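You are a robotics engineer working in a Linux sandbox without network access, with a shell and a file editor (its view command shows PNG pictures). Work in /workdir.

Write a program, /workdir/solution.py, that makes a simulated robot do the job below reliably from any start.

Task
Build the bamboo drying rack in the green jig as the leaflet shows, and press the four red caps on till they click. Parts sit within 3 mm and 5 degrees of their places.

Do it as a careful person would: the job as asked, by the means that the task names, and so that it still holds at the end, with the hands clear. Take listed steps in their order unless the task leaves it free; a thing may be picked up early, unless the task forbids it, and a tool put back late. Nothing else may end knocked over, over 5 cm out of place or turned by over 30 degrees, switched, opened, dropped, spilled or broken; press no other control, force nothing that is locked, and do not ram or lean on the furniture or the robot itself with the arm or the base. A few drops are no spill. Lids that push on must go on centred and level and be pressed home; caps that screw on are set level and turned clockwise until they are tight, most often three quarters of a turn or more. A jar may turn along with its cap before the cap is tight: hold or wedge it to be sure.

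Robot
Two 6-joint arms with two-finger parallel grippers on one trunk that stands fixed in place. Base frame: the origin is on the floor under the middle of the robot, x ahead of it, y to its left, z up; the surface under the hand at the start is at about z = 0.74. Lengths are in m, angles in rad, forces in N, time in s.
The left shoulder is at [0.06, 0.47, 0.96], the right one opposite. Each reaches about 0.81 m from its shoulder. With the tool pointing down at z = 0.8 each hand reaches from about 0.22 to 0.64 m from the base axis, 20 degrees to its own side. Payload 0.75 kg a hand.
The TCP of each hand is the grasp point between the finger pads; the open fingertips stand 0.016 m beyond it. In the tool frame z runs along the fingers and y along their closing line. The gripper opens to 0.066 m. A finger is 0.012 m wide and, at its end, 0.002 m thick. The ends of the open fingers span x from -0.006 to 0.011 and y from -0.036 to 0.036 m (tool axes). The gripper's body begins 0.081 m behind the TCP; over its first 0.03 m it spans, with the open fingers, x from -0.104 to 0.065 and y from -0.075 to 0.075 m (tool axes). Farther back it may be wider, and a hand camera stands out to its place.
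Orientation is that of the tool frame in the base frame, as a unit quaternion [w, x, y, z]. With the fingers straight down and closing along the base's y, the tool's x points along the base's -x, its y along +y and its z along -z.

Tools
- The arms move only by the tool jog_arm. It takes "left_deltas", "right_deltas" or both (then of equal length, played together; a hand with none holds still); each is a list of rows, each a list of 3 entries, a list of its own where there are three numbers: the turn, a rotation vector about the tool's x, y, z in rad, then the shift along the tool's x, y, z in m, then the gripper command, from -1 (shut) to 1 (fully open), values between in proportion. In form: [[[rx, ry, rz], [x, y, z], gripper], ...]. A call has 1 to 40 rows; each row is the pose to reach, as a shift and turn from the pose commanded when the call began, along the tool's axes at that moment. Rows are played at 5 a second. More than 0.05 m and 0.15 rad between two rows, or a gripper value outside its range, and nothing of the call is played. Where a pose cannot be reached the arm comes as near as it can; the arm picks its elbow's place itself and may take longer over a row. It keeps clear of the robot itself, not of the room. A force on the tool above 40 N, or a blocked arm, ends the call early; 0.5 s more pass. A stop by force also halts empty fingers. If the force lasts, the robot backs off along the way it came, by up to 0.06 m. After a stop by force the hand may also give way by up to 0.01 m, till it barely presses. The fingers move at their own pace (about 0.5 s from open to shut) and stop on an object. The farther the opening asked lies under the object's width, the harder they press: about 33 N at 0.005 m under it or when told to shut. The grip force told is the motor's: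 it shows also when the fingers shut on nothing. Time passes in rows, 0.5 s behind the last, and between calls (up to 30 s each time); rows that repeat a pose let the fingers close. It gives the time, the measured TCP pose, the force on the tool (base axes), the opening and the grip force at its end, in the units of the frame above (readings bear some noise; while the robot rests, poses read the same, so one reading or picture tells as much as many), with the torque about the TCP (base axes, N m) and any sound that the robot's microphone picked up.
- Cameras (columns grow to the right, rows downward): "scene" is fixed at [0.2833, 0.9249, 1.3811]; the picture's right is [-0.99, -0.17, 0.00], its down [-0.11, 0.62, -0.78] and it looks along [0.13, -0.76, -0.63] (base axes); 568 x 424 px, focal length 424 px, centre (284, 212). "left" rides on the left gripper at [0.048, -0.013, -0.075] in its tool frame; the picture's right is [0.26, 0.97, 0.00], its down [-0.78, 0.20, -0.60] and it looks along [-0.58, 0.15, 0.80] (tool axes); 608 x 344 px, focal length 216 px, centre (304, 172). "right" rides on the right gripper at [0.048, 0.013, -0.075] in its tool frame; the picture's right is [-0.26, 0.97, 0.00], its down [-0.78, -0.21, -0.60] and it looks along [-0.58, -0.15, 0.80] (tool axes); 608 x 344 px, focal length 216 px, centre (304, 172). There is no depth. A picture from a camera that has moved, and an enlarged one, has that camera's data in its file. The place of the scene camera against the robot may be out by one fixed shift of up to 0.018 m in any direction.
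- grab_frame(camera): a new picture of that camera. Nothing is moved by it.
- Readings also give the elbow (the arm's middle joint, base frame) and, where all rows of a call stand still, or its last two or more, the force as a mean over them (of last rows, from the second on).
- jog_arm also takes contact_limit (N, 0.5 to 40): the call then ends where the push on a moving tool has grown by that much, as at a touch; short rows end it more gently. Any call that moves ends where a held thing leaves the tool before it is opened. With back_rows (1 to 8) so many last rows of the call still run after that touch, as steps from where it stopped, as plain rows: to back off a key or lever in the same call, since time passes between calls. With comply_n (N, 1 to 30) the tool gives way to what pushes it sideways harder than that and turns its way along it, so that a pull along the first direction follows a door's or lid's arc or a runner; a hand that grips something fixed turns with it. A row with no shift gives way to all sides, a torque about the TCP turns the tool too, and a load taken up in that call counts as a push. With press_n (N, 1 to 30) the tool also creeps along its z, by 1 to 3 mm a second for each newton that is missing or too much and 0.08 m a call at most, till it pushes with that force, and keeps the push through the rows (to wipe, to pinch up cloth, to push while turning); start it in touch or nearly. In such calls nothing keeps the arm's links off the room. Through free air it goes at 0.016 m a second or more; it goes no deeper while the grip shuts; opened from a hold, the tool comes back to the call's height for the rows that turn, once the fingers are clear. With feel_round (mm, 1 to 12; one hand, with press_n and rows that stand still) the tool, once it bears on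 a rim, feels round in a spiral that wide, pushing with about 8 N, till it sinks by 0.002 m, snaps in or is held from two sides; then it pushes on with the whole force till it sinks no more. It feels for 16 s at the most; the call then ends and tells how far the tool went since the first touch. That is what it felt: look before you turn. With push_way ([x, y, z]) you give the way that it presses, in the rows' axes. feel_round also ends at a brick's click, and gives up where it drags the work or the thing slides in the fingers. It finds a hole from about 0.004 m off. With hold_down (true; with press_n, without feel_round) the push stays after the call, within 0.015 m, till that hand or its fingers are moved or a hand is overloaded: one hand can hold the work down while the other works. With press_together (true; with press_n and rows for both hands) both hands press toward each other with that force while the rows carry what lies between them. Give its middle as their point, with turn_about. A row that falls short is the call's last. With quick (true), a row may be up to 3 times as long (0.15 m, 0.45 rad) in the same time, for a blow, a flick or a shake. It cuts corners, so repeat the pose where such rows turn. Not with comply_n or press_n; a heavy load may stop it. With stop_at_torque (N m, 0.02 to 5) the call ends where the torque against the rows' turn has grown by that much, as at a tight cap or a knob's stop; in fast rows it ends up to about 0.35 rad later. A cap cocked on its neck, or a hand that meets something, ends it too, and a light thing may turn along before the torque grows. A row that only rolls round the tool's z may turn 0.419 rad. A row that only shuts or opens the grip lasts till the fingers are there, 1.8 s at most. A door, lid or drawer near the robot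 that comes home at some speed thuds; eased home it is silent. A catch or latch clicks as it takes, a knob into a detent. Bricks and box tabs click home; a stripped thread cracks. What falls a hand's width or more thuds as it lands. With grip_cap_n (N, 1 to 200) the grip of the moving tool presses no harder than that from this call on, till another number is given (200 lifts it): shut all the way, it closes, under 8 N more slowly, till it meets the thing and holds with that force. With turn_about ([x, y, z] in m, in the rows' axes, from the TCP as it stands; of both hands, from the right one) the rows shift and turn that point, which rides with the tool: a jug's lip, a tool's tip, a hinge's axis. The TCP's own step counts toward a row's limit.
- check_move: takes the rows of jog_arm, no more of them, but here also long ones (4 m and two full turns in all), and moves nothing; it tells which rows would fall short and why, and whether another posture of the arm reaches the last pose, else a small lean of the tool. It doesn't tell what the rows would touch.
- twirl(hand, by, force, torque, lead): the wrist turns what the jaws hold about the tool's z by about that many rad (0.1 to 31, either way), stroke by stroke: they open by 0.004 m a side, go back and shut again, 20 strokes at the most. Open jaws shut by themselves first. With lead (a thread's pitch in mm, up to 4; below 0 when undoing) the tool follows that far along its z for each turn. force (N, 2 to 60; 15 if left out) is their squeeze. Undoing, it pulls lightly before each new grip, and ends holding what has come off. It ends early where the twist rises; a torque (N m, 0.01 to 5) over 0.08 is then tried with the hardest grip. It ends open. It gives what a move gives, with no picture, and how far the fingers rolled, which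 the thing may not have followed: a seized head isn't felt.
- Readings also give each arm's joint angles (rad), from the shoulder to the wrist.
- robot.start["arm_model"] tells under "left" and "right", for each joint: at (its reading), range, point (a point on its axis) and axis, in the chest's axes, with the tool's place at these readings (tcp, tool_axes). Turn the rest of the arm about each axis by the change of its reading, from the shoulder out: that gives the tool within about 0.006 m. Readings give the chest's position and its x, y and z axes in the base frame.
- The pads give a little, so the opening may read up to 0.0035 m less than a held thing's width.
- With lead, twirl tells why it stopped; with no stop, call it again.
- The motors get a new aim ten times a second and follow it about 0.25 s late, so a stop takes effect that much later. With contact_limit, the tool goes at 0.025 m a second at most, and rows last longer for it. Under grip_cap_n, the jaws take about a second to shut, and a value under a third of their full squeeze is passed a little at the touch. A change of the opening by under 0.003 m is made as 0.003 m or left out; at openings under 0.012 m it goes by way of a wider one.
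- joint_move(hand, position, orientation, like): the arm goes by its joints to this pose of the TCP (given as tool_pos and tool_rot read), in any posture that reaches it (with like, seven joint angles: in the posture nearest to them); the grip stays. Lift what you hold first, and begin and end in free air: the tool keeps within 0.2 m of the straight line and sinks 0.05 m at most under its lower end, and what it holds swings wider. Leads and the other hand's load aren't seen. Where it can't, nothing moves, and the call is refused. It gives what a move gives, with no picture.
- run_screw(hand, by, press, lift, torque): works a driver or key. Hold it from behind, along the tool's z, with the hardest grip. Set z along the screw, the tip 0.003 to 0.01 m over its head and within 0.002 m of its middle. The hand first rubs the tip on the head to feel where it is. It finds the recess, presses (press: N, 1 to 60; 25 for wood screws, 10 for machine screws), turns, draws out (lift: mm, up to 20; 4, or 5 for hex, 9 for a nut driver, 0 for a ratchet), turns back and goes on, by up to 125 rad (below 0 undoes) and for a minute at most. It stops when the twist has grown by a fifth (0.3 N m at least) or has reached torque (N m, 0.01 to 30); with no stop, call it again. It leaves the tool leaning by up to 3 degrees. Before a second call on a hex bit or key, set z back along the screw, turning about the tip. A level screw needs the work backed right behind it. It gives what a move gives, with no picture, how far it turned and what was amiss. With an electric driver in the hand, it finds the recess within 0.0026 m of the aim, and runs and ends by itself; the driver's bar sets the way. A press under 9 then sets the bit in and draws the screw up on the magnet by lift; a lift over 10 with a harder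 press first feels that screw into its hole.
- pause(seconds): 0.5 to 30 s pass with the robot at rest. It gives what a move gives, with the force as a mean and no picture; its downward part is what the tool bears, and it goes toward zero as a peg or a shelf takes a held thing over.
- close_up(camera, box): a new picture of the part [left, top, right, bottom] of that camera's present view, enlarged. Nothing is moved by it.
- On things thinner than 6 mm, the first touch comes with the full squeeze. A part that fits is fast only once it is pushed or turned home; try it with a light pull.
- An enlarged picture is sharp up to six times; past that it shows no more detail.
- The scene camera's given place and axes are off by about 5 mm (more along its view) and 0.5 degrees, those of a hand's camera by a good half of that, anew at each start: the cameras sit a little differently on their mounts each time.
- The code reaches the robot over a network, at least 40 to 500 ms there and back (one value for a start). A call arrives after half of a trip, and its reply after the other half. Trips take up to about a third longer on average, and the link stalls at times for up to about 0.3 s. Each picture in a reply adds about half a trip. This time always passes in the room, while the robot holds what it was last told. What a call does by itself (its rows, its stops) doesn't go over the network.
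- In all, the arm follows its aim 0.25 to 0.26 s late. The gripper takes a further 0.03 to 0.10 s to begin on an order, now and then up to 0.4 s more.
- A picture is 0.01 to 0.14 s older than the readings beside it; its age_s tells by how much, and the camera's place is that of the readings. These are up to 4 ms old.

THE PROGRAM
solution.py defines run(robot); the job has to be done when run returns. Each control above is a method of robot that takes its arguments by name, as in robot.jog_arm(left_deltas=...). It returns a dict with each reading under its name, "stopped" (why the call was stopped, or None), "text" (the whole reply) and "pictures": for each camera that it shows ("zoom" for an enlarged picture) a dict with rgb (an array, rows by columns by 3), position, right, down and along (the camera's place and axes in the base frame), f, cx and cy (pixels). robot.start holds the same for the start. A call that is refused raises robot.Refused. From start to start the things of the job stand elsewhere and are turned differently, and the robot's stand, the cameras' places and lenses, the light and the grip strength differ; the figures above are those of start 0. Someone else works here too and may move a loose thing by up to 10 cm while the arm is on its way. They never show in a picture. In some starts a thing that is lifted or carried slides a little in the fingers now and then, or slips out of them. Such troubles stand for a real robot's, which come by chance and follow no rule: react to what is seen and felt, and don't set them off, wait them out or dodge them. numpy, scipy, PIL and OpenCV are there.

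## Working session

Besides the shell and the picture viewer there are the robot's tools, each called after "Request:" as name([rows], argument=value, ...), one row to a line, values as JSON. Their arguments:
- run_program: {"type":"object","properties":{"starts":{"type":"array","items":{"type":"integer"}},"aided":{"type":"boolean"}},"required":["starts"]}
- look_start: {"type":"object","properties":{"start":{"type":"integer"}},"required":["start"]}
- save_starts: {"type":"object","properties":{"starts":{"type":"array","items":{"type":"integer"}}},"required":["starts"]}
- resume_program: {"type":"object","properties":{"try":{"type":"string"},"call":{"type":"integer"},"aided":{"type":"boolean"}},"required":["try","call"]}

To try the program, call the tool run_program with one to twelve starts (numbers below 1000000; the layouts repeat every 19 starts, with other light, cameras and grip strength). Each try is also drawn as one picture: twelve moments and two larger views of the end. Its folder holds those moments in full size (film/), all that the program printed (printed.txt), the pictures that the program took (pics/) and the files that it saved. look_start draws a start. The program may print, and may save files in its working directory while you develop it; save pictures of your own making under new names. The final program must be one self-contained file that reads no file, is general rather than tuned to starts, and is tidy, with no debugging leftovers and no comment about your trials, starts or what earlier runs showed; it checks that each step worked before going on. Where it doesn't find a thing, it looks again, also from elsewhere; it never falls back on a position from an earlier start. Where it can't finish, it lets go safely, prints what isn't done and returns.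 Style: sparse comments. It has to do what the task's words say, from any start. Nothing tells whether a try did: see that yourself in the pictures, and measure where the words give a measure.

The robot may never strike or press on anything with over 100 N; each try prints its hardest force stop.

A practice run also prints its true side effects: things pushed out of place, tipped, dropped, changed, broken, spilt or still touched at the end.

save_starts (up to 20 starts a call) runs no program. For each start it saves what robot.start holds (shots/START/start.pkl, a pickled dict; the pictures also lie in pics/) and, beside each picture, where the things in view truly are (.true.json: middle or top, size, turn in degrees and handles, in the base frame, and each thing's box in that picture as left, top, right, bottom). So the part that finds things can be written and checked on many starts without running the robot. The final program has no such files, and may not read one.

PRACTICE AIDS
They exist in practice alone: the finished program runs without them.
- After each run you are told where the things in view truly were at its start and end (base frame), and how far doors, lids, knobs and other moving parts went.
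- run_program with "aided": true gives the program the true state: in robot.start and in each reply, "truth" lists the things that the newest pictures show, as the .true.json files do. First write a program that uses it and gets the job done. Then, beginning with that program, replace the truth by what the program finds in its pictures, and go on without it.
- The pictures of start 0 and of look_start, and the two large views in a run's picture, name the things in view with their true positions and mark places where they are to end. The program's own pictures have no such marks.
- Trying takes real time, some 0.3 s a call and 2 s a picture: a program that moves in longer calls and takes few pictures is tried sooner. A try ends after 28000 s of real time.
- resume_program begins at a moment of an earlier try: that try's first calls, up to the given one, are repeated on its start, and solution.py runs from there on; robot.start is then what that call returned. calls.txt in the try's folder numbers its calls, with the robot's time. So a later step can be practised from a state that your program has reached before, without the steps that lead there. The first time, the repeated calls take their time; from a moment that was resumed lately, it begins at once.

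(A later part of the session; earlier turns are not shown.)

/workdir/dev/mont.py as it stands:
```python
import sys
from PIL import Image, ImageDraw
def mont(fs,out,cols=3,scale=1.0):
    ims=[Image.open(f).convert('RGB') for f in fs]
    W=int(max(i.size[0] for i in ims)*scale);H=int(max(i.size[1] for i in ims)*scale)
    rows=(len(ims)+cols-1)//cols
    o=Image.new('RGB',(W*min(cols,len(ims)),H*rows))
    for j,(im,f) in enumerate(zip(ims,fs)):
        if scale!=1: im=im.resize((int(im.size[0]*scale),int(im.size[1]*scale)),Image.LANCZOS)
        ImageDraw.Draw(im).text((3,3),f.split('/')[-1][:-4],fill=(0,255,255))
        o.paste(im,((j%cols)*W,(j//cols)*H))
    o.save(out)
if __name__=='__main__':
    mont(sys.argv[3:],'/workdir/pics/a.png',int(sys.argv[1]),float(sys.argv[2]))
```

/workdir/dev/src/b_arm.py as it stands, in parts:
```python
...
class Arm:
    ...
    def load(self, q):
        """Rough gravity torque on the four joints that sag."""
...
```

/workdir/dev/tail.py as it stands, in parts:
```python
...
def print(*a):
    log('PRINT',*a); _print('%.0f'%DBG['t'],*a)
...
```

```bash
cd /workdir && cat dev/src/e_world.py dev/src/f_calib.py dev/src/g_bench.py
```

```text
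# ---------------------------------------------------------------- parts

class Part:
    def __init__(self, kind, T):
        self.kind, self.shape, self.T = kind, SHAPES[kind], T
        self.placed = False

    @property
    def middle(self):
        return apply(self.T, [0, 0, self.shape.height / 2])


def resemblance(views, points, material, thing, others):
    """How many of a thing's points the views show, and how well their colour fits the material."""
    P = apply(thing[1], points)
    shown, total = np.zeros(len(P)), 0.0
    for view in views:
        uv = view.project(P)
        depth, face = view.cast(uv, [thing])
        seen = view.shows(P) & (face == material) & (depth <= view.cast(uv, others)[0])
        like = view.likeness(view.colours(uv[None])[0])[seen]
        total += like[:, material].sum() + 0.6 * (material == RAIL) * like[:, PALE].sum()
        shown += seen
    return (shown > 0).mean(), total / max(shown.sum(), 1)


def best_views(views, shape, T, count):
    """Views that show the shape large, from above and from different sides."""
    P = apply(T, shape.core)
    sights = unit(np.array([view.T[:3, 3] - T[:3, 3] for view in views]))
    worth = np.array([view.shows(P) * np.sqrt(view.f) / norm(view.T[:3, 3] - T[:3, 3]) for view in views])
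    worth *= sights[:, 2:] ** 4
    chosen, covered = [], np.zeros(len(P))
    while len(chosen) < count and worth.any():
        i = int((np.sqrt(covered + worth) - np.sqrt(covered)).sum(1).argmax())
        chosen.append(views[i])
        covered += worth[i]
        worth *= np.minimum(norm(sights - sights[i], axis=1, keepdims=True) / 0.3 + 0.02, 1) ** 2
        worth[i] = 0
    return chosen


def nearby(things, T, radius=0.3):
    return [(shape, S) for shape, S in things if norm(S[:2, 3] - T[:2, 3]) < radius]


def loose_spread(kind, height):
    if kind == "cap":
        return np.array([0.01, 0.01, height, 1e-3, 1e-3, 1e-3])
    return np.array([0.015, 0.01, height, 0.3 if kind in THIN else 5 * height, 8 * height, 0.06])


def stands_out(view, shape, T, others):
    """False where it is as bright beside the part as on it, as on a sheet of paper."""
    body = np.median(view.colours(view.project(apply(T, shape.core))[None])[0, :, 1])
    for side in (-1, 1):
        uv = view.project(apply(T, shape.core * [1, 0, 1] + [0, side * 0.019, 0]))
        uv = uv[view.clear(uv) & (view.cast(uv, others + [(shape, T)])[1] % SHADED != shape.material)]
        if len(uv) > 10 and np.median(view.colours(uv[None])[0, :, 1]) > 0.85 * body:
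            return False
    return True


def confirm(kind, guess, views, others, slack, height):
    """Fits a part near the guess, whose height is as doubtful as given; gives its pose if the views bear it out."""
    shape, others = SHAPES[kind], nearby(others, guess)
    guess = rolled(guess, shape, -roll_of(guess))
    views = best_views(views, shape, guess, 3)
    if not views:
        return None
    best = None
    for roll in (0, -0.7, 0.7) if kind in THIN else (0,):
        start = rolled(guess, shape, roll)
        fit = Fit(shape, guess, views, loose_spread(kind, height), others, (9, 5, 2.5, 1.5), start, slack)
        if best is None or fit.share > best.share + 0.03:
            best = fit
        if best.share > 0.93:
            break
    shown, colour = resemblance(views, shape.core, shape.material, (shape, best.T), others)
    trace("confirm", kind, best, shown, colour)
    good = shown > 0.5 and colour > 0.35 and best.share > 0.4 and colour + best.share > 1.15
    if kind == "foot":
        pegs = resemblance(views, shape.pegs, PALE, (shape, best.T), others)[1]
        good = shown > 0.5 and colour > 0.35 and pegs > 0.3 and best.share + pegs > 0.9
    if kind == "slat":
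        good = good and stands_out(views[0], shape, best.T, others)
    return best.T if good else None


def candidates(chart, kind, table):
    shape = SHAPES[kind]
    evidence = chart.evidence(shape.material)
    if kind == "cap":
        score, turned = chart.rectangles(evidence, 0.017, 0.017, 0.022, [0])
    else:
        score, turned = chart.rectangles(evidence, shape.length, 0.02, 0.014, np.arange(-90, 90, 3) * DEG)
    for _ in range(COUNTS[kind] + 4):
        at = np.unravel_index(score.argmax(), score.shape)
        if score[at] < (0.76 if kind == "cap" else 0.3):
            break
        T = pose(rz(turned[at]), np.r_[chart.points[at][:2], table + 0.009 * (kind in THIN)])
        trace("candidate", kind, T, score[at])
        local = np.abs(apply(inv(T), chart.points))
        score[(local[..., 0] < max(0.7 * shape.length, 0.018)) & (local[..., 1] < 0.018)] = -1
        yield T


def overlap(A, B, kind):
    x, y, _ = np.abs(apply(inv(A), B[:3, 3]))
    return x < SHAPES[kind].length / 2 + 0.005 and y < 0.014


def roll_of(T):
    return np.arctan2(T[2, 1], T[2, 2])


def rolled(T, shape, angle):
    """The pose turned about the shape's own long axis."""
    return T @ shift(z=shape.height / 2) @ pose(rx(angle)) @ shift(z=-shape.height / 2)

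# ---------------------------------------------------------------- looking

FREE_SPREAD = np.r_[[0.03] * 3, [0.1] * 3]


def tool_turn(yaw, lean=0.0, roll=0.0):
    """Fingers down, leaning toward the heading yaw; the hand's camera looks that way too."""
    return rz(yaw) @ rx(roll) @ ry(-lean) @ DOWN


class Eyes:
    """Finds the jig, calibrates both arms on it and chooses where to look from."""

    def __init__(self, robot):
        self.robot = robot
        self.arms = {hand: Arm(robot, hand) for hand in HANDS}
        self.table = 0.74
        self.jig = None
        self.sightings = []
        self.tints = {hand: [] for hand in HANDS}

    def other(self, arm):
        return self.arms["right" if arm.hand == "left" else "left"]

    def park(self, arm):
        spot = arm.shoulder + [0.24, arm.side * 0.02, 0.1]
        if norm(arm.tool[:3, 3] - spot) > 0.04:
            self.travel(arm, pose(DOWN, spot), self.table + 0.16)

    def travel(self, arm, goal, height, pace=0.035):
        """Moves to the goal, no lower than the height on the way."""
        here, goals = arm.tool, []
        if norm(goal[:2, 3] - here[:2, 3]) > 0.03 or norm(rotvec(goal[:3, :3] @ here[:3, :3].T)) > 0.3:
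            for T in (here, goal):
                above = shift(z=height - T[2, 3]) @ T
                if T[2, 3] < height - 0.005 and arm.posture(above) is not None:
                    goals.append(above)
        arm.move(*goals, goal, pace=pace)

    def viewpoint(self, arm, target, yaw, lean, distance, sight=(-0.33, 0, 0.94)):
        """The tool pose from which the camera sees the target in that direction, or None."""
        R = tool_turn(yaw, lean)
        T = pose(R, target - R @ (unit(np.array(sight)) * distance + arm.mount[:3, 3]))
        behind = self.jig is not None and T[0, 3] > self.jig[0, 3] + 0.16
        if T[2, 3] < self.table + 0.11 or T[0, 3] < 0.2 or behind or arm.side * T[1, 3] < -0.12:
            return None
        return T if arm.posture(T) is not None and arm.stretch(T) < arm.span - 0.02 else None

    def frame(self, arm, points, margin=14):
        """A picture enlarged on the points."""
        first = self.robot.start["pictures"][arm.hand]
        size = np.array(first["rgb"].shape[1::-1])
        X = apply(inv(arm.tool @ arm.lens()), points)
        X = X[X[:, 2] > 0.02]
        if not len(X):
            return arm.picture()
        uv = first["f"] * X[:, :2] / X[:, 2:] + [first["cx"], first["cy"]]
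        lo, hi = np.clip(uv.min(0) - margin, 0, size), np.clip(uv.max(0) + margin, 0, size)
        share = max(((hi - lo) / size).max(), 0.2)
        if share > 0.9:
            return arm.picture()
        lo = np.clip((lo + hi - share * size) / 2, 0, size * (1 - share))
        return arm.picture(np.r_[lo, lo + share * size])

    def spot_jig(self, views):
        chart = Chart((0.0, -0.9), (1.0, 1.8), self.table + PLATE_HEIGHT, 0.005)
        for view in views:
            chart.add(view)
        score, turned = chart.rectangles(chart.evidence(PLATE), 0.23, 0.31, 0.03, np.arange(-90, 90, 3) * DEG)
        at = np.unravel_index(score.argmax(), score.shape)
        return pose(rz(turned[at]), chart.points[at]) if score[at] > 0.25 else None

    def find_jig(self):
        for arm in self.arms.values():
            self.park(arm)
        scene = View(next(iter(self.robot.grab_frame(camera="scene")["pictures"].values())))
        self.jig = self.spot_jig([scene])
        for arm in self.arms.values():
            for y in (0.1, 0.35):
                if self.jig is None:
                    self.travel(arm, pose(DOWN, (0.3, arm.side * y, self.table + 0.33)), self.table + 0.2)
                    self.jig = self.spot_jig([arm.picture()])
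            self.park(arm)
        if self.jig is None:
            raise Trouble("the green jig was not found")

    def sight_jig(self, view, guess, reaches):
        fit = Fit(JIG, guess, [view], FREE_SPREAD, reaches=reaches)
        if fit.share < 0.6 or fit.support < 100:
            return None
        floor = np.diag(np.r_[[0.15 * MM] * 3, [0.03 * DEG] * 3] ** 2)
        uv = view.project(apply(fit.T, [(x, y, 0) for x in np.linspace(-0.1, 0.1, 15) for y in np.linspace(-0.09, 0.09, 15)]))
        colour = view.colours(uv[None])[0, view.clear(uv)]
        if len(colour) > 30:
            tints = self.tints[view.arm.hand]
            tints.append(PLATE_COLOUR / np.median(colour / colour[:, 1:2].clip(1), axis=0))
            view.arm.tint = np.median(tints, axis=0)
        return view, inv(view.T) @ fit.T, np.linalg.cholesky(np.linalg.inv(fit.covariance + floor)).T

    def adjust(self):
        """Solves for the jig's pose and both arms' errors from all sightings."""
        arms = list(self.arms.values())

        def unpack(v):
            cals = {arm.hand: CAL_MEAN + CAL_SPREAD * v[4 + 16 * i:20 + 16 * i] for i, arm in enumerate(arms)}
            return pose(rz(v[3] / 100), v[:3] / 100), cals

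        def misses(v):
            jig, cals = unpack(v)
            out = [v[4:]]
            for view, seen, weight in self.sightings:
                cal = cals[view.arm.hand]
                e = weight @ untwist(inv(jig) @ view.tool(cal) @ view.arm.lens(cal) @ seen)
                out.append(e * (1 + e @ e / 25) ** -0.25)
            return np.concatenate(out)

        v = np.concatenate([100 * self.jig[:3, 3], [100 * heading(self.jig)]]
                           + [(arm.cal - CAL_MEAN) / CAL_SPREAD for arm in arms])
        result = least_squares(misses, v, max_nfev=8, ftol=1e-3)
        self.jig, cals = unpack(result.x)
        for arm in arms:
            arm.cal = cals[arm.hand]
        self.table = self.jig[2, 3] - PLATE_HEIGHT
        trace("adjust", self, result)

    def calibration_poses(self, arm, count):
        random = np.random.default_rng(0)
        options = []
        for _ in range(1500):
            yaw, lean = -arm.side * random.uniform(-0.6, 2.0), random.uniform(-0.45, 0.6)
            target = apply(self.jig, np.r_[random.uniform(-0.04, 0.04, 2), 0])
            T = self.viewpoint(arm, target, yaw, lean, random.uniform(0.22, 0.55), (-0.42, random.uniform(-0.1, 0.1), 0.9))
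            if T is not None:
                options.append((T, arm.posture(T) * [2, 1.5, 1.5, 1.5, 1, 0.7], norm(T[:3, 3] - target)))
            if len(options) == 120:
                break
        if not options:
            raise Trouble("the jig is out of sight")
        chosen = [min(options, key=lambda o: abs(o[2] - 0.3) + norm(rotvec(o[0][:3, :3] @ DOWN)) / 5)]
        while len(chosen) < count:
            chosen.append(max(options, key=lambda o: min(norm(o[1] - c[1]) for c in chosen) / (0.15 + o[2])))
        tour = [chosen.pop(0)]
        while chosen:
            tour.append(chosen.pop(int(np.argmin([norm(c[1] - tour[-1][1]) for c in chosen]))))
        return [T for T, _, _ in tour]

    def calibrate(self):
        corners = np.array([(x, y, 0) for x in (-0.115, 0.115) for y in (-0.155, 0.155)])
        views = []
        for arm in sorted(self.arms.values(), key=lambda a: norm(a.shoulder - self.jig[:3, 3])):
            seen = 0
            for T in self.calibration_poses(arm, 12):
                self.travel(arm, T, self.table + 0.12)
                view = self.frame(arm, apply(self.jig, corners), 14 if seen > 1 else 45)
                views.append(view)
                sighting = self.sight_jig(view, self.jig, (12, 6, 3, 1.5)) if seen else None
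                if sighting is None:
                    guess = self.spot_jig([view])
                    sighting = None if guess is None else self.sight_jig(view, guess, (25, 15, 8, 4, 2, 1.5))
                if sighting:
                    self.sightings.append(sighting)
                    seen += 1
                    if seen in (1, 2, 4, 7):
                        self.adjust()
            if seen < 4:
                raise Trouble(f"the {arm.hand} camera could not make out the jig")
            self.park(arm)
        self.adjust()
        for view in views:
            view.update()
        self.sightings = [s for s in (self.sight_jig(view, self.jig, (3, 1.5)) for view in views) if s]
        self.adjust()
        for view in views:
            view.update()
        return views



LOOK_TURNS = [(yaw, lean) for yaw in np.arange(-12, 12) * np.pi / 12 for lean in np.arange(-0.3, 0.65, 0.15)]
LOOK_ROTATIONS = np.array([tool_turn(*turn) for turn in LOOK_TURNS])
LOOK_SIGHTS = unit(np.array([(x, y, 1) for x in (-0.15, -0.3, -0.5, -0.8) for y in (-0.4, 0, 0.4)]))


class Bench(Eyes):
    """Keeps track of the parts."""

    def __init__(self, robot):
        super().__init__(robot)
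        self.parts = []
        self.bearers = []

    @property
    def clear_height(self):
        return self.table + 0.125

    def things(self, *without):
        return [(JIG, self.jig)] + [(part.shape, part.T) for part in self.parts if part not in without]

    def placed(self, kind):
        return [part for part in self.parts if part.kind == kind and part.placed]

    def loose(self, kind):
        return [part for part in self.parts if part.kind == kind and not part.placed]

    def lookout(self, arm, points, side, distance, yaw):
        """The best tool pose to see the points from, about that far toward that side and with about that heading."""
        first, lens = self.robot.start["pictures"][arm.hand], arm.lens()
        centre, size = np.array([first["cx"], first["cy"]]), np.array(first["rgb"].shape[1::-1])
        free = unhidden(lens, OPEN, first["f"], centre, size)
        turn, sight, far = (a.ravel() for a in np.meshgrid(np.arange(len(LOOK_TURNS)), np.arange(len(LOOK_SIGHTS)),
                                                           [0.85, 1, 1.2, 1.5, 1.9]))
        T = np.tile(np.eye(4), (len(turn), 1, 1))
        T[:, :3, :3] = R = LOOK_ROTATIONS[turn]
        back = -np.einsum("nij,nj->ni", R, LOOK_SIGHTS[sight])
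        T[:, :3, 3] = p = points.mean(0) + back * distance * far[:, None] - R @ lens[:3, 3]
        effort = arm.effort(T)
        fine = np.isfinite(effort) & (p[:, 2] > self.table + 0.115) & (arm.side * p[:, 1] > -0.2)
        fine &= (p[:, 0] > 0.18) & (p[:, 0] < self.jig[0, 3] + 0.2)
        T, turn, back, far, effort = T[fine], turn[fine], back[fine], far[fine], effort[fine]
        X = apply(inv(lens), (points - T[:, None, :3, 3]) @ T[:, :3, :3])
        uv = (first["f"] * X[..., :2] / np.maximum(X[..., 2:], 1e-3) + centre).astype(int)
        inside = ((uv > 8) & (uv < size - 8)).all(-1)
        uv *= inside[..., None]
        shown = (inside & (free[uv[..., 1], uv[..., 0]] > 0)).mean(1)
        yaws, leans = np.array(LOOK_TURNS)[turn].T
        cost = 1.2 * np.log(far) + 2 * norm(back - unit(np.array(side)), axis=1) - 5 * shown + 0.1 * effort
        cost += 0.25 * np.abs(wrap(yaws - yaw)) + 0.2 * np.abs(leans)
        for i in np.argsort(cost)[:200]:
            if arm.posture(T[i]) is not None:
                return T[i]
        raise Trouble("a place is out of sight")

    def take_over(self, arm):
        self.park(self.other(arm))

    def look(self, arm, points, side=(0, 0, 1), distance=0.22, yaw=None):
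        self.take_over(arm)
        goal = self.lookout(arm, points, side, distance, heading(arm.tool) + np.pi if yaw is None else yaw)
        arm.opening = OPEN
        self.travel(arm, goal, self.clear_height)
        return self.frame(arm, points, 22)

    def look_down(self, x, y, half, arm=None):
        arm = arm or self.arms["left" if y > 0 else "right"]
        steps = np.linspace(-half, half, 6)
        points = np.array([(x + dx, y + dy, self.table + 0.01) for dx in steps for dy in steps])
        return self.look(arm, points, distance=2.4 * half, yaw=0)

    def survey(self, wide=False):
        """Looks over the whole table and lists the loose parts anew."""
        x, y = self.jig[:2, 3]
        columns = np.array([0.56, 0.33, 0.11, -0.11, -0.33, -0.56] if wide else [0.44, 0.22, 0, -0.22, -0.44])
        rows = (-0.07, 0.08, 0.23) if wide else (-0.01, 0.2)
        views = [self.look_down(x + dx, y + dy, 0.14)
                 for i, dy in enumerate(columns) for dx in rows[::(-1) ** i]]
        chart = Chart((x - 0.24, y - 0.68), (0.64, 1.32), self.table + 0.014, 0.003)
        for view in views:
            chart.add(view)
        self.parts = [part for part in self.parts if part.placed]
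        for kind in SHAPES:
            for guess in candidates(chart, kind, self.table):
                known = self.placed(kind) + self.loose(kind)
                beyond = guess[0, 3] > x + (0.24 if kind == "slat" else 0.38)
                if len(known) == COUNTS[kind] or beyond or any(overlap(part.T, guess, kind) for part in known):
                    continue
                T = confirm(kind, guess, views, self.things(), 1 * MM, (4 if kind in THIN else 1.5) * MM)
                if T is not None and not any(overlap(part.T, T, kind) for part in known):
                    self.parts.append(Part(kind, T))
        self.bearers = self.bearers or [part.T for part in self.loose("slat")
                                        if part.T[2, 3] > self.table + 0.008 and abs(part.T[2, 0]) < 0.04]
        trace("survey", self, chart, views)

    def views_of(self, arm, part, yaw=None):
        shape = part.shape
        points = apply(part.T, np.vstack([shape.core, shape.pegs, shape.bounds, shape.bounds * [1, -1, 1]]))
        across = unit(np.cross([0, 0, 1], part.T[:3, 0]))
        if part.kind == "cap":
            points = part.middle + 0.025 * np.array([(1, 0, 0), (-1, 0, 0), (0, 1, 0), (0, -1, 0), (0, 0, 0)])
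            across = unit(np.cross([0, 0, 1], part.middle - arm.shoulder))
        return [self.look(arm, points, [0, 0, 1] + s * 0.35 * across, 0.2 if shape.length < 0.25 else 0.23, yaw)
                for s in (-1, 1)]

    def measure(self, part, views):
        T = confirm(part.kind, part.T, views, self.things(part), 0.35 * MM, 4 * MM)
        if T is None:
            raise Trouble(f"a {part.kind} is not where it was expected")
        part.T = T

    def anchor(self, view, *without, held=()):
        """The small shift by which the jig and the rack lie off in this view; the view is corrected by it."""
        riders = [(part.shape, part.T) for part in self.parts if part.placed and part not in without]
        hiding = [(part.shape, part.T) for part in self.parts if not part.placed or part in without] + list(held)
        spread = np.r_[[1.5 * MM] * 3, [0.15 * DEG] * 3]
        fit = Fit(JIG, self.jig, [view], spread, nearby(hiding, self.jig), (4, 2, 1), riders=riders)
        off = fit.T @ inv(self.jig)
        view.T = inv(off) @ view.T
        return off
```

```bash
cd /workdir && cat dev/src/h_plan.py dev/src/i_build.py
```

```text
# ---------------------------------------------------------------- grips

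TIP = 0.016
LEANS = np.arange(-20, 36, 5) * DEG
GRIP_OPENINGS = (0.044, 0.038, 0.033)
BODY = np.array([(x, y, -0.081) for x in np.linspace(-0.104, 0.065, 12) for y in np.linspace(-0.075, 0.075, 11)])
Carry = namedtuple("Carry", "cost arm grip end opening")


def finger_points(opening):
    return np.array([(x * (0.006 + 0.22 * back), side * (opening / 2 + y * (0.003 + 0.5 * back)), TIP - back)
                     for back in (0, 0.006, 0.013, 0.021, 0.03, 0.04, 0.055)
                     for x in (-1, 0, 1) for y in (0, 1) for side in (-1, 1)])


def grip_at(x, floor, yaw, lean, back):
    """The tool pose that has its pads, that far behind their tips, at x and the tips' lowest edge at the floor."""
    R = tool_turn(yaw, lean)
    z = floor + back * np.cos(lean) + 0.006 * abs(np.sin(lean))
    return pose(R, np.array([x, 0, z]) - R @ [0, 0, TIP - back])


@lru_cache
def grips(kind, by_dowel=False):
    """Tool poses in the part's frame, and their costs."""
    round_about = np.arange(24) * np.pi / 12
    if kind == "cap":
        found = [(grip_at(0, 0.005, yaw, lean, 0.006), (lean / 0.4) ** 2)
                 for yaw in round_about for lean in LEANS[LEANS > -0.01]]
    elif by_dowel:
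        found = [(grip_at(x, 0.024, yaw, lean, 0.01), (lean / 0.5) ** 2 + 2 * np.cos(yaw) ** 2)
                 for x in (-DOWEL_X, DOWEL_X) for yaw in round_about for lean in LEANS[LEANS > -0.01]]
    else:
        floor, best = (0.001 if kind in THIN else 0.003), (0.021 if kind in ("rail", "cover") else 0)
        found = [(grip_at(x, floor, yaw, lean, 0.004), (lean / 0.45) ** 2 + ((abs(x) - best) / 0.028) ** 2)
                 for x in np.arange(-2, 3) * 0.021 for yaw in (0, np.pi) for lean in LEANS]
    return tuple(np.array(column) for column in zip(*found))


def variants(kind, T):
    count = 24 if kind == "cap" else 2
    return np.array([T @ pose(rz(2 * np.pi * i / count)) for i in range(count)])


def as_gripped(part):
    """The pose by which to set the fingers: a strip that lies rolled is taken across its corners."""
    roll = roll_of(part.T)
    if abs(roll) < 4 * DEG or part.kind not in THIN:
        return rolled(part.T, part.shape, -roll)
    if abs(roll) < 12 * DEG:
        return part.T
    kept = np.sign(roll) * np.clip(abs(roll) - 20 * DEG, 0, 20 * DEG)
    lowest = HALF_WIDTH * abs(np.sin(roll)) + part.shape.height / 2 * (np.cos(roll) - np.cos(kept))
    return shift(z=0.022 * abs(np.sin(kept)) - lowest) @ rolled(part.T, part.shape, kept - roll)


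class Planner(Bench):
    """Chooses arm and grip for a part, and a stop on the way where one hand cannot do it alone."""

    def room(self, tool, opening, things):
        """How much room the open hand has in that pose."""
        fingers, body = apply(tool, finger_points(opening)), apply(tool, BODY)
        gaps = [body[:, 2].min() - self.table - 0.028]
        for shape, T in nearby(things, tool, 0.33):
            gaps += [shape.distance(apply(inv(T), fingers)).min(), shape.distance(apply(inv(T), body)).min() - 0.012]
        return min(gaps)

    def opening_for(self, tool, things):
        for margin in (0.004, 0.002, 0):
            for opening in GRIP_OPENINGS:
                if self.room(tool, opening, things) > margin:
                    return opening
        return None

    def reachable(self, arm, tool):
        return arm.posture(tool) is not None and arm.posture(shift(z=self.clear_height - tool[2, 3]) @ tool) is not None

    def carry(self, part, start, ends, end_costs=0.0, by_dowel=False, extra=0.0):
        """The best way for one hand to bring the part from the start to one of the ends, or None."""
        G, costs = grips(part.kind, by_dowel)
        arms, things = list(self.arms.values()), self.things(part)
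        table = np.array([costs + extra + arm.effort(start @ G) + arm.effort(ends[:, None] @ G) for arm in arms])
        table += np.reshape(end_costs, (-1, 1))
        for _ in range(150):
            a, e, g = np.unravel_index(table.argmin(), table.shape)
            if not np.isfinite(table[a, e, g]):
                break
            opening = self.opening_for(start @ G[g], things) if self.reachable(arms[a], start @ G[g]) else None
            if opening is None:
                table[a, :, g] = np.inf
            elif self.room(ends[e] @ G[g], 0.03, things) < -0.001 or not self.reachable(arms[a], ends[e] @ G[g]):
                table[a, e, g] = np.inf
            else:
                return Carry(table[a, e, g], arms[a], G[g], ends[e], opening)
        return None

    def onward_costs(self, kind, stops, target):
        G, costs = grips(kind)
        return np.min([(costs + arm.effort(variants(kind, target)[:, None] @ G).min(0) + arm.effort(stops[:, None] @ G)).min(1)
                       for arm in self.arms.values()], axis=0)

    def footprint(self, part, margin):
        length, width = part.shape.bounds[1, :2] + margin
        return np.array([(x, y, 0) for x in np.linspace(-length, length, int(length / 0.005) + 2)
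                         for y in np.linspace(-width, width, 5)])

    def vacant(self, part, T, margin):
        P = apply(T, self.footprint(part, margin)) + [0, 0, 0.004]
        return all(shape.distance(apply(inv(S), P)).min() > 0.002 for shape, S in nearby(self.things(part), T))

    def rests(self, part):
        """Known places where the part can be laid down."""
        stops = []
        if part.kind == "foot":
            stops = [self.jig @ pose(rz(yaw), (x, y, 0)) for x in (-0.05, 0, 0.05) for y in np.arange(-3, 4) * 0.025
                     for yaw in np.arange(24) * np.pi / 12]
            stops = [T for T in stops if (np.abs(apply(inv(self.jig) @ T, self.footprint(part, 0))[:, :2]) < [0.125, 0.15]).all()]
        if part.kind == "slat":
            on_teeth = [self.jig @ shift(0, k * NOTCH_PITCH, 0.034) for k in (-1.5, -0.5, 0.5, 1.5)]
            stops = [T for S in on_teeth + self.bearers for T in variants("slat", pose(rz(heading(S)), S[:3, 3]))]
        return [T for T in stops if self.vacant(part, T, 0.007)]

    def bare_spots(self, part, around):
        """Places on the bare table near a point, after a fresh look."""
        chart = Chart(around - 0.25, (0.5, 0.5), self.table, 0.004)
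        for dx in (-0.07, 0.07):
            chart.add(self.look_down(around[0] + dx, around[1], 0.14))
        bare = cv2.blur(chart.evidence(TABLE, FOOT), (2, 2)) > 0
        outline, stops = self.footprint(part, 0.012), []
        turns = [0] if part.kind == "cap" else np.arange(12) * np.pi / 6
        step = 0.01 if part.kind == "cap" else 0.025
        for x in np.arange(max(around[0] - 0.15, self.jig[0, 3] - 0.1), min(around[0] + 0.15, self.jig[0, 3] + 0.2), step):
            for y in np.arange(-0.15, 0.15, step) + around[1]:
                for turn in turns:
                    T = pose(rz(turn), (x, y, self.table))
                    i, j = np.clip((apply(T, outline)[:, :2] - chart.corner) / chart.cell + 0.5, 0, len(bare) - 1).astype(int).T
                    if bare[i, j].mean() > 0.97 and self.vacant(part, T, 0.012):
                        stops.append(T)
        return stops

    def relay(self, part, stops, target, extra):
        """The best way to one of the stops from which the part can be taken on to the target."""
        if not stops:
            return None
        stops = np.array(stops)
        onward = self.onward_costs(part.kind, stops, target)
        order = np.argsort(onward)[:400]
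        stops, onward = stops[order], onward[order]
        if part.kind == "cap":
            stops, onward = np.concatenate([variants("cap", T) for T in stops[:120]]), np.repeat(onward[:120], 24)
        for _ in range(10):
            way = self.carry(part, as_gripped(part), stops, onward, extra=extra)
            if way is None and part.kind == "foot":
                way = self.carry(part, as_gripped(part), stops, onward, by_dowel=True)
            if way is None or self.carry(part, way.end, variants(part.kind, target)):
                return way
            onward[norm(stops[:, :3, 3] - way.end[:3, 3], axis=1) < 0.005] = np.inf
        return None

    def direct(self, part, target, extra=0.0):
        if abs(roll_of(part.T)) > 12 * DEG:
            return None
        return self.carry(part, as_gripped(part), variants(part.kind, target), extra=extra)

    def clutter(self, part, views):
        """For each grip on a cap, a cost for fingers that would come down on anything but the bare table."""
        if part.kind != "cap":
            return 0.0
        tips = np.array([(x, s * y, TIP, 1) for x in (-0.005, 0.005) for y in (0.017, 0.023, 0.029) for s in (-1, 1)])
        P = (as_gripped(part) @ grips("cap")[0] @ tips.T).transpose(0, 2, 1)[..., :3]
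        P[..., 2] = part.T[2, 3]
        bare = np.max([view.likeness(view.colours(view.project(P)))[..., [TABLE, FOOT]].sum(-1) for view in views], axis=0)
        return 5 * (1 - bare.mean(1))


# ---------------------------------------------------------------- handling

# How far above its seat a part first meets what guides it in.
ENTRY = {"foot": 0.006, "rail": 0.036, "slat": 0.008, "cover": 0.02, "cap": 0.012}
RUN_UP = 0.018


class Builder(Planner):
    """Takes, carries and seats the parts."""

    def seats(self, kind):
        """Where the parts of that kind belong, in the jig's frame."""
        across = rz(np.pi / 2)
        return {
            "foot": [shift(y=y) for y in (-HOLE_X, HOLE_X)],
            "rail": [pose(across, (x, 0, 0.018)) for x in (DOWEL_X, -DOWEL_X)],
            "slat": [shift(0, k * NOTCH_PITCH, 0.026) for k in (2, 1, 0, -1, -2)],
            "cover": [pose(across, (x, 0, 0.034)) for x in (DOWEL_X, -DOWEL_X)],
            "cap": [shift(x, y, 0.042) for y in (HOLE_X, -HOLE_X) for x in (DOWEL_X, -DOWEL_X)],
        }[kind]

    def target(self, kind, seat):
        """The seat, moved to suit the parts under it as they really lie."""
        T = self.jig @ seat
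        if kind == "foot":
            return T
        if kind == "slat":
            guides = [apply(rail.T, [k * NOTCH_PITCH, 0, 0.008]) for rail in self.placed("rail") for k in range(-2, 3)]
        else:
            guides = [apply(foot.T, [x, 0, 0.05]) for foot in self.placed("foot") for x in (-DOWEL_X, DOWEL_X)]
        local = apply(inv(T), guides)
        if kind == "cap":
            return T @ shift(*local[norm(local[:, :2], axis=1).argmin(), :2])
        a, b = sorted(local[np.abs(local[:, 1]) < 0.02, :2].tolist())
        along = 0 if kind == "slat" else (a[0] + b[0]) / 2
        return T @ pose(rz(np.arctan2(b[1] - a[1], b[0] - a[0])), (along, (a[1] + b[1]) / 2, 0))

    def lower(self, arm, goal, entry, give=0.005):
        """Comes down toward the goal, steering out the arm's lag until the entry; returns the height that is left."""
        free_lag = arm.lag
        for _ in range(50):
            tool = arm.tool
            miss, turn = goal[:3, 3] - tool[:3, 3], rotvec(goal[:3, :3] @ tool[:3, :3].T)
            left, pressed = -miss[2], arm.lag - free_lag
            trace("lower", arm, miss, turn, pressed)
            if left < 0.5 * MM or pressed > give:
                break
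            if left > entry:
                free_lag = min(free_lag + 0.5 * MM, arm.lag)
                step = min(np.clip((left - entry) / 3, 1.5 * MM, 6 * MM), left + 0.3 * MM)
                arm.nudge(np.r_[0.6 * miss[:2], -step], 0.6 * turn * (norm(turn) > 0.23 * DEG))
            else:
                arm.nudge([0, 0, -np.clip(left / 2.5, 2.5 * MM, 6 * MM)])
        return left

    def check_hold(self, arm):
        if arm.gap < 0.003:
            raise Trouble(f"the {arm.hand} hand is empty")

    def pick(self, part, way):
        """Takes the part and lifts it; returns its pose in the hand."""
        arm = way.arm
        self.take_over(arm)
        arm.opening = way.opening
        self.travel(arm, shift(z=0.03 + part.shape.height / 2) @ as_gripped(part) @ way.grip, self.clear_height)
        view = arm.picture()
        spread = np.array([0.004, 0.004, 0.001, 0.02, 0.008, 0.02])
        fit = Fit(part.shape, part.T, [view], spread, nearby(self.things(part), part.T), (6, 3, 1.5))
        shown, colour = resemblance([view], part.shape.core, part.shape.material, (part.shape, fit.T), [])
        trace("pregrasp", part, fit, shown, colour)
        if fit.share + colour < 0.9:
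            raise Trouble(f"a {part.kind} has been moved")
        part.T = fit.T
        if self.lower(arm, as_gripped(part) @ way.grip, 0) > 0.004:
            raise Trouble(f"the fingers did not get round a {part.kind}")
        arm.set_fingers(0)
        self.check_hold(arm)
        held = inv(arm.tool) @ part.T
        held[1, 3] -= apply(held, apply(inv(part.T), apply(arm.tool, [0, 0, 0.011])) * [1, 0, 0] + [0, 0, part.shape.height / 2])[1] * (part.kind != "foot" or arm.gap > 0.015)
        trace("picked", arm, part, held)
        arm.move(shift(z=self.clear_height - arm.tool[2, 3]) @ arm.tool, pace=0.02)
        return held

    def in_hand(self, arm, part, held, view):
        """Measures how the part lies between the fingers."""
        self.check_hold(arm)
        tool = view.tool()
        spread = np.array([0.003, 0.002, 0.002, 0.05, 0.06, 0.015])
        fit = Fit(part.shape, tool @ held, [view], spread, nearby(self.things(part), tool), (8, 4, 2, 1))
        trace("in_hand", part, fit, held, inv(tool) @ fit.T)
        if fit.share < 0.35:
            raise Trouble(f"a {part.kind} has shifted in the hand")
        return inv(tool) @ fit.T

    def let_go(self, arm, opening=0.04):
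        arm.set_fingers(opening)
        arm.move(shift(z=self.clear_height - arm.tool[2, 3]) @ arm.tool, pace=0.02)

    def lay_down(self, part, way, held):
        arm = way.arm
        self.travel(arm, shift(z=0.07) @ way.end @ way.grip, self.clear_height)
        held = self.in_hand(arm, part, held, arm.picture())
        flat = rolled(held, part.shape, -roll_of(way.end @ way.grip @ held)) if part.kind in THIN else held
        goal = way.end @ inv(flat)
        arm.move(shift(z=0.03) @ goal, pace=0.02)
        self.lower(arm, shift(z=-0.014) @ goal, 0.016, 0.003)
        part.T = arm.tool @ flat
        self.let_go(arm, way.opening)

    def wiggle(self, arm, goal, end, kind):
        """Feels round under light pressure until the part sinks in."""
        left = arm.tool[2, 3] - goal[2, 3]
        for radius in np.array([2.5, 3.5, 4.5, 5.5, 7]) * MM:
            if left < 1.5 * MM:
                break
            A = arm.command
            a = np.arange(1, 13) * np.pi / 6
            steps = np.c_[np.cos(a) * (kind != "slat"), np.sin(a), 0 * a] * radius @ end[:3, :3].T
            path = [pose(rz(3 * radius * np.sin(2 * t)) @ A[:3, :3], A[:3, 3] + step) for t, step in zip(a, steps)]
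            arm.play(path + [shift(z=-1.5 * MM) @ A])
            left = arm.tool[2, 3] - goal[2, 3]
            trace("wiggle", arm, goal, radius)
            if left < ENTRY[kind] - 2 * MM and kind in ("foot", "slat") or kind in ("rail", "cover"):
                left = self.lower(arm, goal, 1, 0.004)
        return left

    def press(self, arm, goal):
        arm.heard = ""
        for _ in range(14):
            arm.nudge([0, 0, -0.006], rows=2)
            trace("press", arm, goal)
            if "click" in arm.heard:
                break

    def seat(self, part, way, held):
        arm, entry = way.arm, ENTRY[part.kind]
        self.travel(arm, shift(z=entry + 0.05) @ way.end @ inv(held), self.clear_height)
        held = self.in_hand(arm, part, held, arm.picture())
        arm.move(shift(z=entry + RUN_UP) @ way.end @ inv(held), pace=0.015)
        view = arm.picture()
        held = self.in_hand(arm, part, held, view)
        off = self.anchor(view, part, held=[(part.shape, view.tool() @ held)])
        trace("anchor", off, way.end)
        goal = off @ way.end @ inv(held)
        self.lower(arm, goal, entry + 0.5 * MM)
        if part.kind == "cap":
            self.press(arm, goal)
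        else:
            self.wiggle(arm, goal, way.end, part.kind)
        part.T = inv(off) @ arm.tool @ held
        if part.kind == "cap":
            arm.nudge([0, 0, max(arm.lag, 0)], rows=4)
        self.let_go(arm)

    def misfit(self, part, seat):
        """How far the part's ends lie from their places."""
        T = inv(self.jig @ seat) @ part.T
        if part.kind == "cap":
            return np.abs(T[:3, 3])
        T = T @ pose(rz(np.pi * (T[0, 0] < 0)))
        corners = np.array([(x * part.shape.length / 2, y * HALF_WIDTH, 0) for x in (-1, 1) for y in (-1, 1)])
        return np.abs(apply(T, corners) - corners).max(0)

    def verify(self, arm, part, seat):
        views = self.views_of(arm, part)
        for view in views:
            self.anchor(view, part)
        self.measure(part, views)
        part.placed = (self.misfit(part, seat) < [2.5 * MM, 2.5 * MM, 2.5 * MM]).all()
        trace("verify", self, part, seat)
        if part.placed and part.kind in ("rail", "slat"):
            for under in self.placed("foot") + self.placed("rail"):
                spread = np.array([0.7 * MM, 0.7 * MM, 0.2 * MM, 0.002, 0.001, 0.004])
                under.T = Fit(under.shape, under.T, views, spread, nearby(self.things(under), under.T), (2, 1)).T

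    def choose(self, kind, target):
        for wide in (None, False, True):
            if wide is not None:
                self.survey(wide)
            if self.loose(kind):
                ways = [(self.direct(part, target), part) for part in self.loose(kind)]
                return min(ways, key=lambda w: w[0].cost if w[0] else 100 + norm(w[1].middle - target[:3, 3]))
        raise Missing(f"no {kind} was found")

    def step(self, kind, seat):
        """Brings one part a step nearer to the seat; true once it sits there."""
        target = self.target(kind, seat)
        way, part = self.choose(kind, target)
        arm = way.arm if way else min(self.arms.values(), key=lambda a: norm(a.shoulder - part.middle))
        views = self.views_of(arm, part, heading(part.T @ way.grip) + np.pi if way else None)
        self.measure(part, views)
        extra = self.clutter(part, views)
        way = self.direct(part, target, extra)
        trace("way", part, way, "direct")
        if way:
            self.seat(part, way, self.pick(part, way))
            self.verify(way.arm, part, seat)
            return part.placed
        way = self.relay(part, self.rests(part), target, extra)
        for around in (np.array([self.jig[0, 3], 0]), part.middle[:2]):
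            way = way or self.relay(part, self.bare_spots(part, around), target, extra)
        trace("way", part, way, "relay")
        if way is None:
            raise Trouble(f"a {kind} is out of reach")
        self.lay_down(part, way, self.pick(part, way))
        return False

    def free_hands(self):
        """Sets down whatever is still held, opens both hands and raises them."""
        for arm in self.arms.values():
            for _ in range(3):
                try:
                    if arm.opening == 0 and arm.gap > 0.003:
                        self.lower(arm, shift(z=self.table + 0.012 - arm.tool[2, 3]) @ arm.tool, 0)
                    if arm.opening == 0:
                        arm.set_fingers(0.04)
                    if arm.tool[2, 3] < self.clear_height - 0.02:
                        arm.nudge([0, 0, self.clear_height - arm.command[2, 3]], rows=8)
                    break
                except Trouble as trouble:
                    print(trouble)

    def install(self, kind, seat):
        for _ in range(10):
            try:
                if self.step(kind, seat):
                    return
            except Trouble as trouble:
                print(trouble)
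                self.free_hands()
                self.survey()
        raise Missing(f"a {kind} could not be seated")


def run(robot):
    builder = Builder(robot)
    jobs = [(kind, seat) for kind in SHAPES for seat in builder.seats(kind)]
    try:
        builder.find_jig()
        builder.calibrate()
        builder.survey()
        while jobs:
            builder.install(*jobs[0])
            jobs.pop(0)
    except (Trouble, Missing, robot.Refused) as trouble:
        print(f"Stopped: {trouble}. Not done: {', '.join(kind for kind, _ in jobs)}.")
        builder.free_hands()
    for arm in builder.arms.values():
        builder.park(arm)
```

```bash
cd /workdir && ls runs/012_start11 runs/012_start11/pics | head -40; cat runs/012_start11/pics/081*json | head -30; cat dev/lib.py
```

```text
runs/012_start11:
calls.txt
dbg.pkl
film
film.png
log.txt
pics
printed.txt
solution.py

runs/012_start11/pics:
000_left.json
000_left.png
000_right.json
000_right.png
000_scene.json
000_scene.png
004_scene.json
004_scene.png
007_zoom.json
007_zoom.png
009_zoom.json
009_zoom.png
012_zoom.json
012_zoom.png
014_zoom.json
014_zoom.png
017_zoom.json
017_zoom.png
019_zoom.json
019_zoom.png
022_zoom.json
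022_zoom.png
024_zoom.json
024_zoom.png
027_zoom.json
027_zoom.png
029_zoom.json
029_zoom.png
032_zoom.json
import pickle,glob,sys,os
import numpy as np
np.set_printoptions(precision=4,suppress=True,linewidth=200)
def trace(*a): pass
_src=''.join(open(f).read() for f in sorted(glob.glob('/workdir/dev/src/*.py')))
exec(compile(_src,'src','exec'))
def load_views(path):
    d=pickle.load(open(path+'/views.pkl','rb'))
    vs=[]
    for v in d['views']:
        w=View.__new__(View); w.__dict__.update(v); w.arm=None; w.size=np.array(w.rgb.shape[1::-1]); vs.append(w)
    d['views']=vs
    return d
KIND={'dowelled foot':'foot','notched rail':'rail','green cover strip':'cover','bamboo slat':'slat','dowel cap':'cap'}
def truth_pose(t):
    k=KIND[t['name']]; h={'foot':.054}.get(k,SHAPES[k].height)
    return k,pose(rz((t['yaw']+(90 if k=='foot' else 0))*DEG),np.array(t['centre'])-[0,0,h/2])
def save(ims,name='a',cols=3,scale=1):
    H=max(i.shape[0] for i in ims);W=max(i.shape[1] for i in ims)
    rows=(len(ims)+cols-1)//cols
    o=np.zeros((rows*H,min(cols,len(ims))*W,3),np.uint8)
    for j,i in enumerate(ims): o[j//cols*H:j//cols*H+i.shape[0],j%cols*W:j%cols*W+i.shape[1]]=i
    if scale!=1: o=cv2.resize(o,None,fx=scale,fy=scale,interpolation=cv2.INTER_AREA if scale<1 else cv2.INTER_LINEAR)
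    cv2.imwrite('/workdir/pics/%s.png'%name,o[...,::-1])
class FakeArm: pass
def add_tint(d):
    for h in HANDS:
        a=FakeArm(); a.hand=h; cs=[]
        for v in d['views'][:d['n0']]:
            if v.hand==h:
                P=apply(d['jig'],[(x,y,0) for x in np.linspace(-.1,.1,12) for y in np.linspace(-.09,.09,12)])
                uv=v.project(P); cs.append(v.colours(uv[None])[0][v.clear(uv)])
        c=np.vstack(cs); a.tint=PLATE_COLOUR/np.median(c/c[:,1:2].clip(1),0)
        for v in d['views']:
            if v.hand==h: v.arm=a
PAL=np.array([(90,70,60),(0,150,150),(90,90,255),(255,90,0),(255,220,0),(255,255,255),(0,255,0),(255,0,100),(0,0,0),(160,0,255)],float)
def classmap(v): return (v.likeness(cv2.blur(v.rgb,(2,2)).astype(np.float32))@PAL).astype(np.uint8)
def overlay(view,shape,T,match=None,S=4,size=(600,340),cm=False,others=()):
    P,uv,normal,scale=visible(view,*shape.outline(apply(inv(T),view.T[:3,3])),T,[(shape,T)]+list(others))
    if not len(uv): return np.zeros((size[1],size[0],3),np.uint8)
    c=(uv.min(0)+uv.max(0))/2
    S=min(S,*(np.array(size)/(uv.max(0)-uv.min(0)+20)))
    M=np.array([[S,0,size[0]/2-S*c[0]],[0,S,size[1]/2-S*c[1]]])
    im=cv2.warpAffine(classmap(view) if cm else view.rgb,M,size,flags=cv2.INTER_CUBIC)
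    for p in uv: cv2.circle(im,tuple(((M@[*p,1])*8).round().astype(int)),6,(0,255,255),-1,cv2.LINE_AA,3)
    if match is not None:
        for p in match[1]: cv2.circle(im,tuple(((M@[*p,1])*8).round().astype(int)),6,(255,0,255),-1,cv2.LINE_AA,3)
    return imcat: 'runs/012_start11/pics/081*json': No such file or directory
```

```bash
cd /workdir && ls runs/012_start11/pics | tail -12; tail -12 runs/012_start11/calls.txt; head -3 runs/012_start11/calls.txt; cat runs/012_start11/pics/08*json | tr -d ' \n'; python - <<'E'
import pickle
d=pickle.load(open('/workdir/shots/11/start.pkl','rb'))
print(d['arm_model']['left']['range'])
E
```

```text
089_zoom.json
089_zoom.png
091_zoom.json
091_zoom.png
093_zoom.json
093_zoom.png
097_zoom.json
097_zoom.png
100_zoom.json
100_zoom.png
102_left.json
102_left.png
72 146.2 s close_up
73 148.4 s jog_arm
74 148.7 s close_up
75 154.4 s jog_arm
76 160.2 s jog_arm
77 160.5 s close_up
78 164.7 s jog_arm
79 165.0 s close_up
80 170.9 s jog_arm
81 171.2 s grab_frame
82 174.1 s jog_arm
83 182.5 s jog_arm
1 4.3 s jog_arm
2 9.1 s jog_arm
3 9.4 s grab_frame
{"position":[0.3966,0.12,1.0436],"right":[-0.6981,0.7149,0.0422],"down":[0.6911,0.6572,0.3009],"along":[0.1874,0.2392,-0.9527],"f":298.2,"cx":343.3,"cy":237.1,"age_s":0.042}{"position":[0.337,0.1918,1.1664],"right":[0.0206,0.9926,-0.1193],"down":[0.6203,0.081,0.7801],"along":[0.7841,-0.0901,-0.6141],"f":451.9,"cx":357.3,"cy":359.4,"age_s":0.037}{"position":[0.3346,-0.1797,1.167],"right":[-0.019,0.9967,0.0782],"down":[0.5928,-0.0518,0.8036],"along":[0.8051,0.0617,-0.5899],"f":453.5,"cx":266.3,"cy":360.6,"age_s":0.041}{"position":[0.3999,-0.1059,1.039],"right":[0.6935,0.7174,-0.0657],"down":[0.6893,-0.6344,0.3499],"along":[0.2093,-0.2879,-0.9345],"f":298.9,"cx":276.4,"cy":237.7,"age_s":0.023}[[-3.05433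, 3.05433], [-1.81514, 1.22173], [0.0, 0.0], [0.03491, 3.10669], [-3.05433, 3.05433], [-1.8326, 2.19911], [-3.05433, 3.05433]]
```

View /workdir/runs/012_start11/film.png

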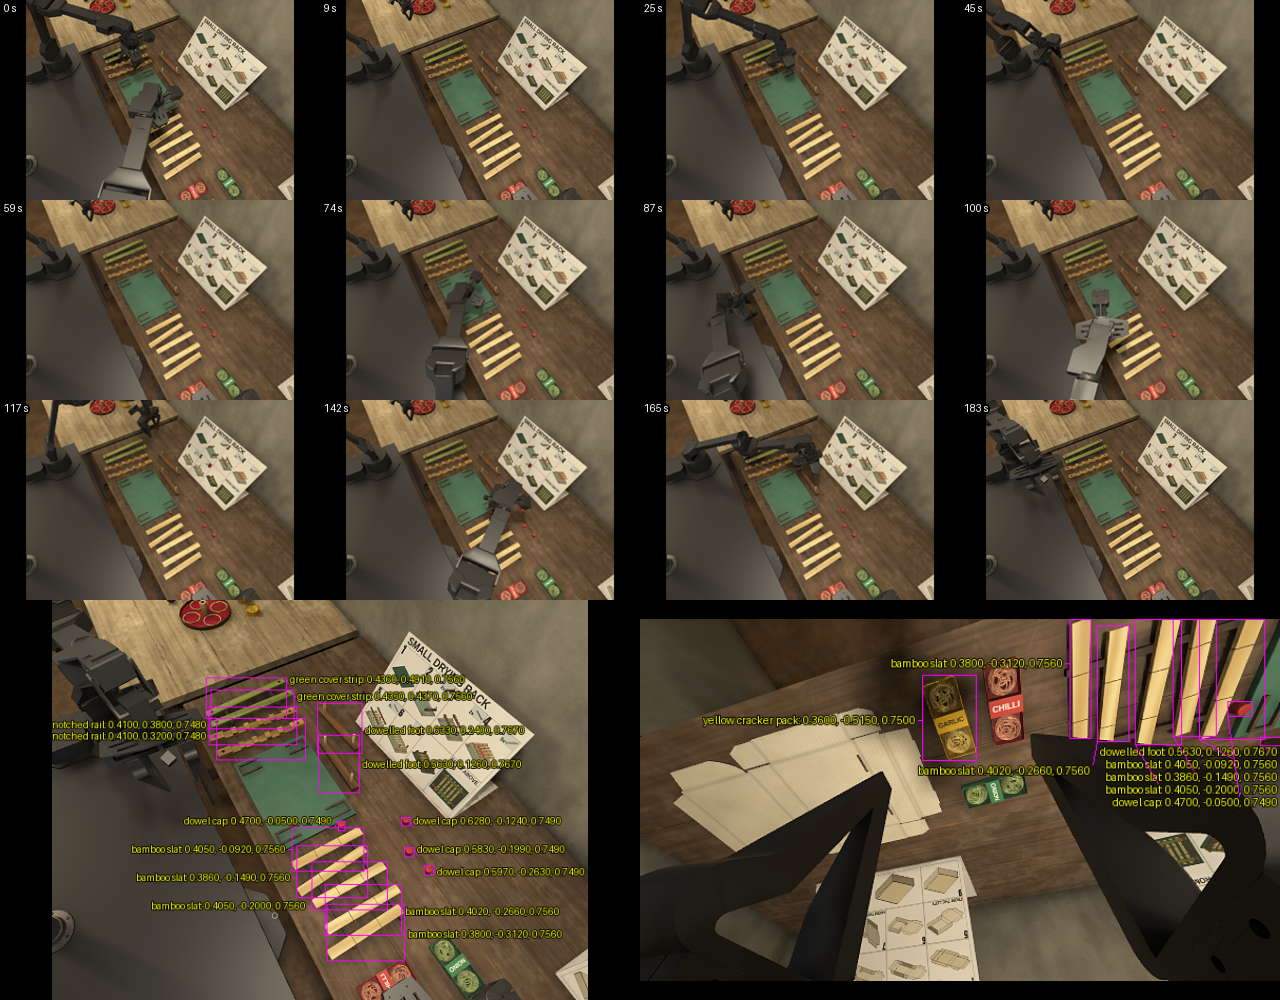

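```bash
cd /workdir && for f in 097_zoom 100_zoom 102_left; do cat runs/012_start11/pics/$f.json | tr -d ' \n'; echo; done; python dev/mont.py 3 0.7 runs/012_start11/pics/097_zoom.png runs/012_start11/pics/100_zoom.png runs/012_start11/pics/102_left.png
```

```text
{"position":[0.4899,0.1541,0.9184],"right":[0.0058,0.9922,-0.124],"down":[0.6086,0.0949,0.7878],"along":[0.7935,-0.0801,-0.6033],"f":362.3,"cx":346.7,"cy":288.1,"age_s":0.04}
{"position":[0.5415,0.1807,0.9488],"right":[0.9893,0.1455,-0.0057],"down":[0.1192,-0.7868,0.6056],"along":[0.0835,-0.5999,-0.7957],"f":321.5,"cx":269.1,"cy":255.7,"age_s":0.033}
{"position":[0.4498,0.1509,0.8463],"right":[-0.1308,0.9147,-0.3824],"down":[0.4892,0.395,0.7776],"along":[0.8622,-0.0853,-0.4992],"f":216.3,"cx":304.0,"cy":172.0,"age_s":0.044}
```

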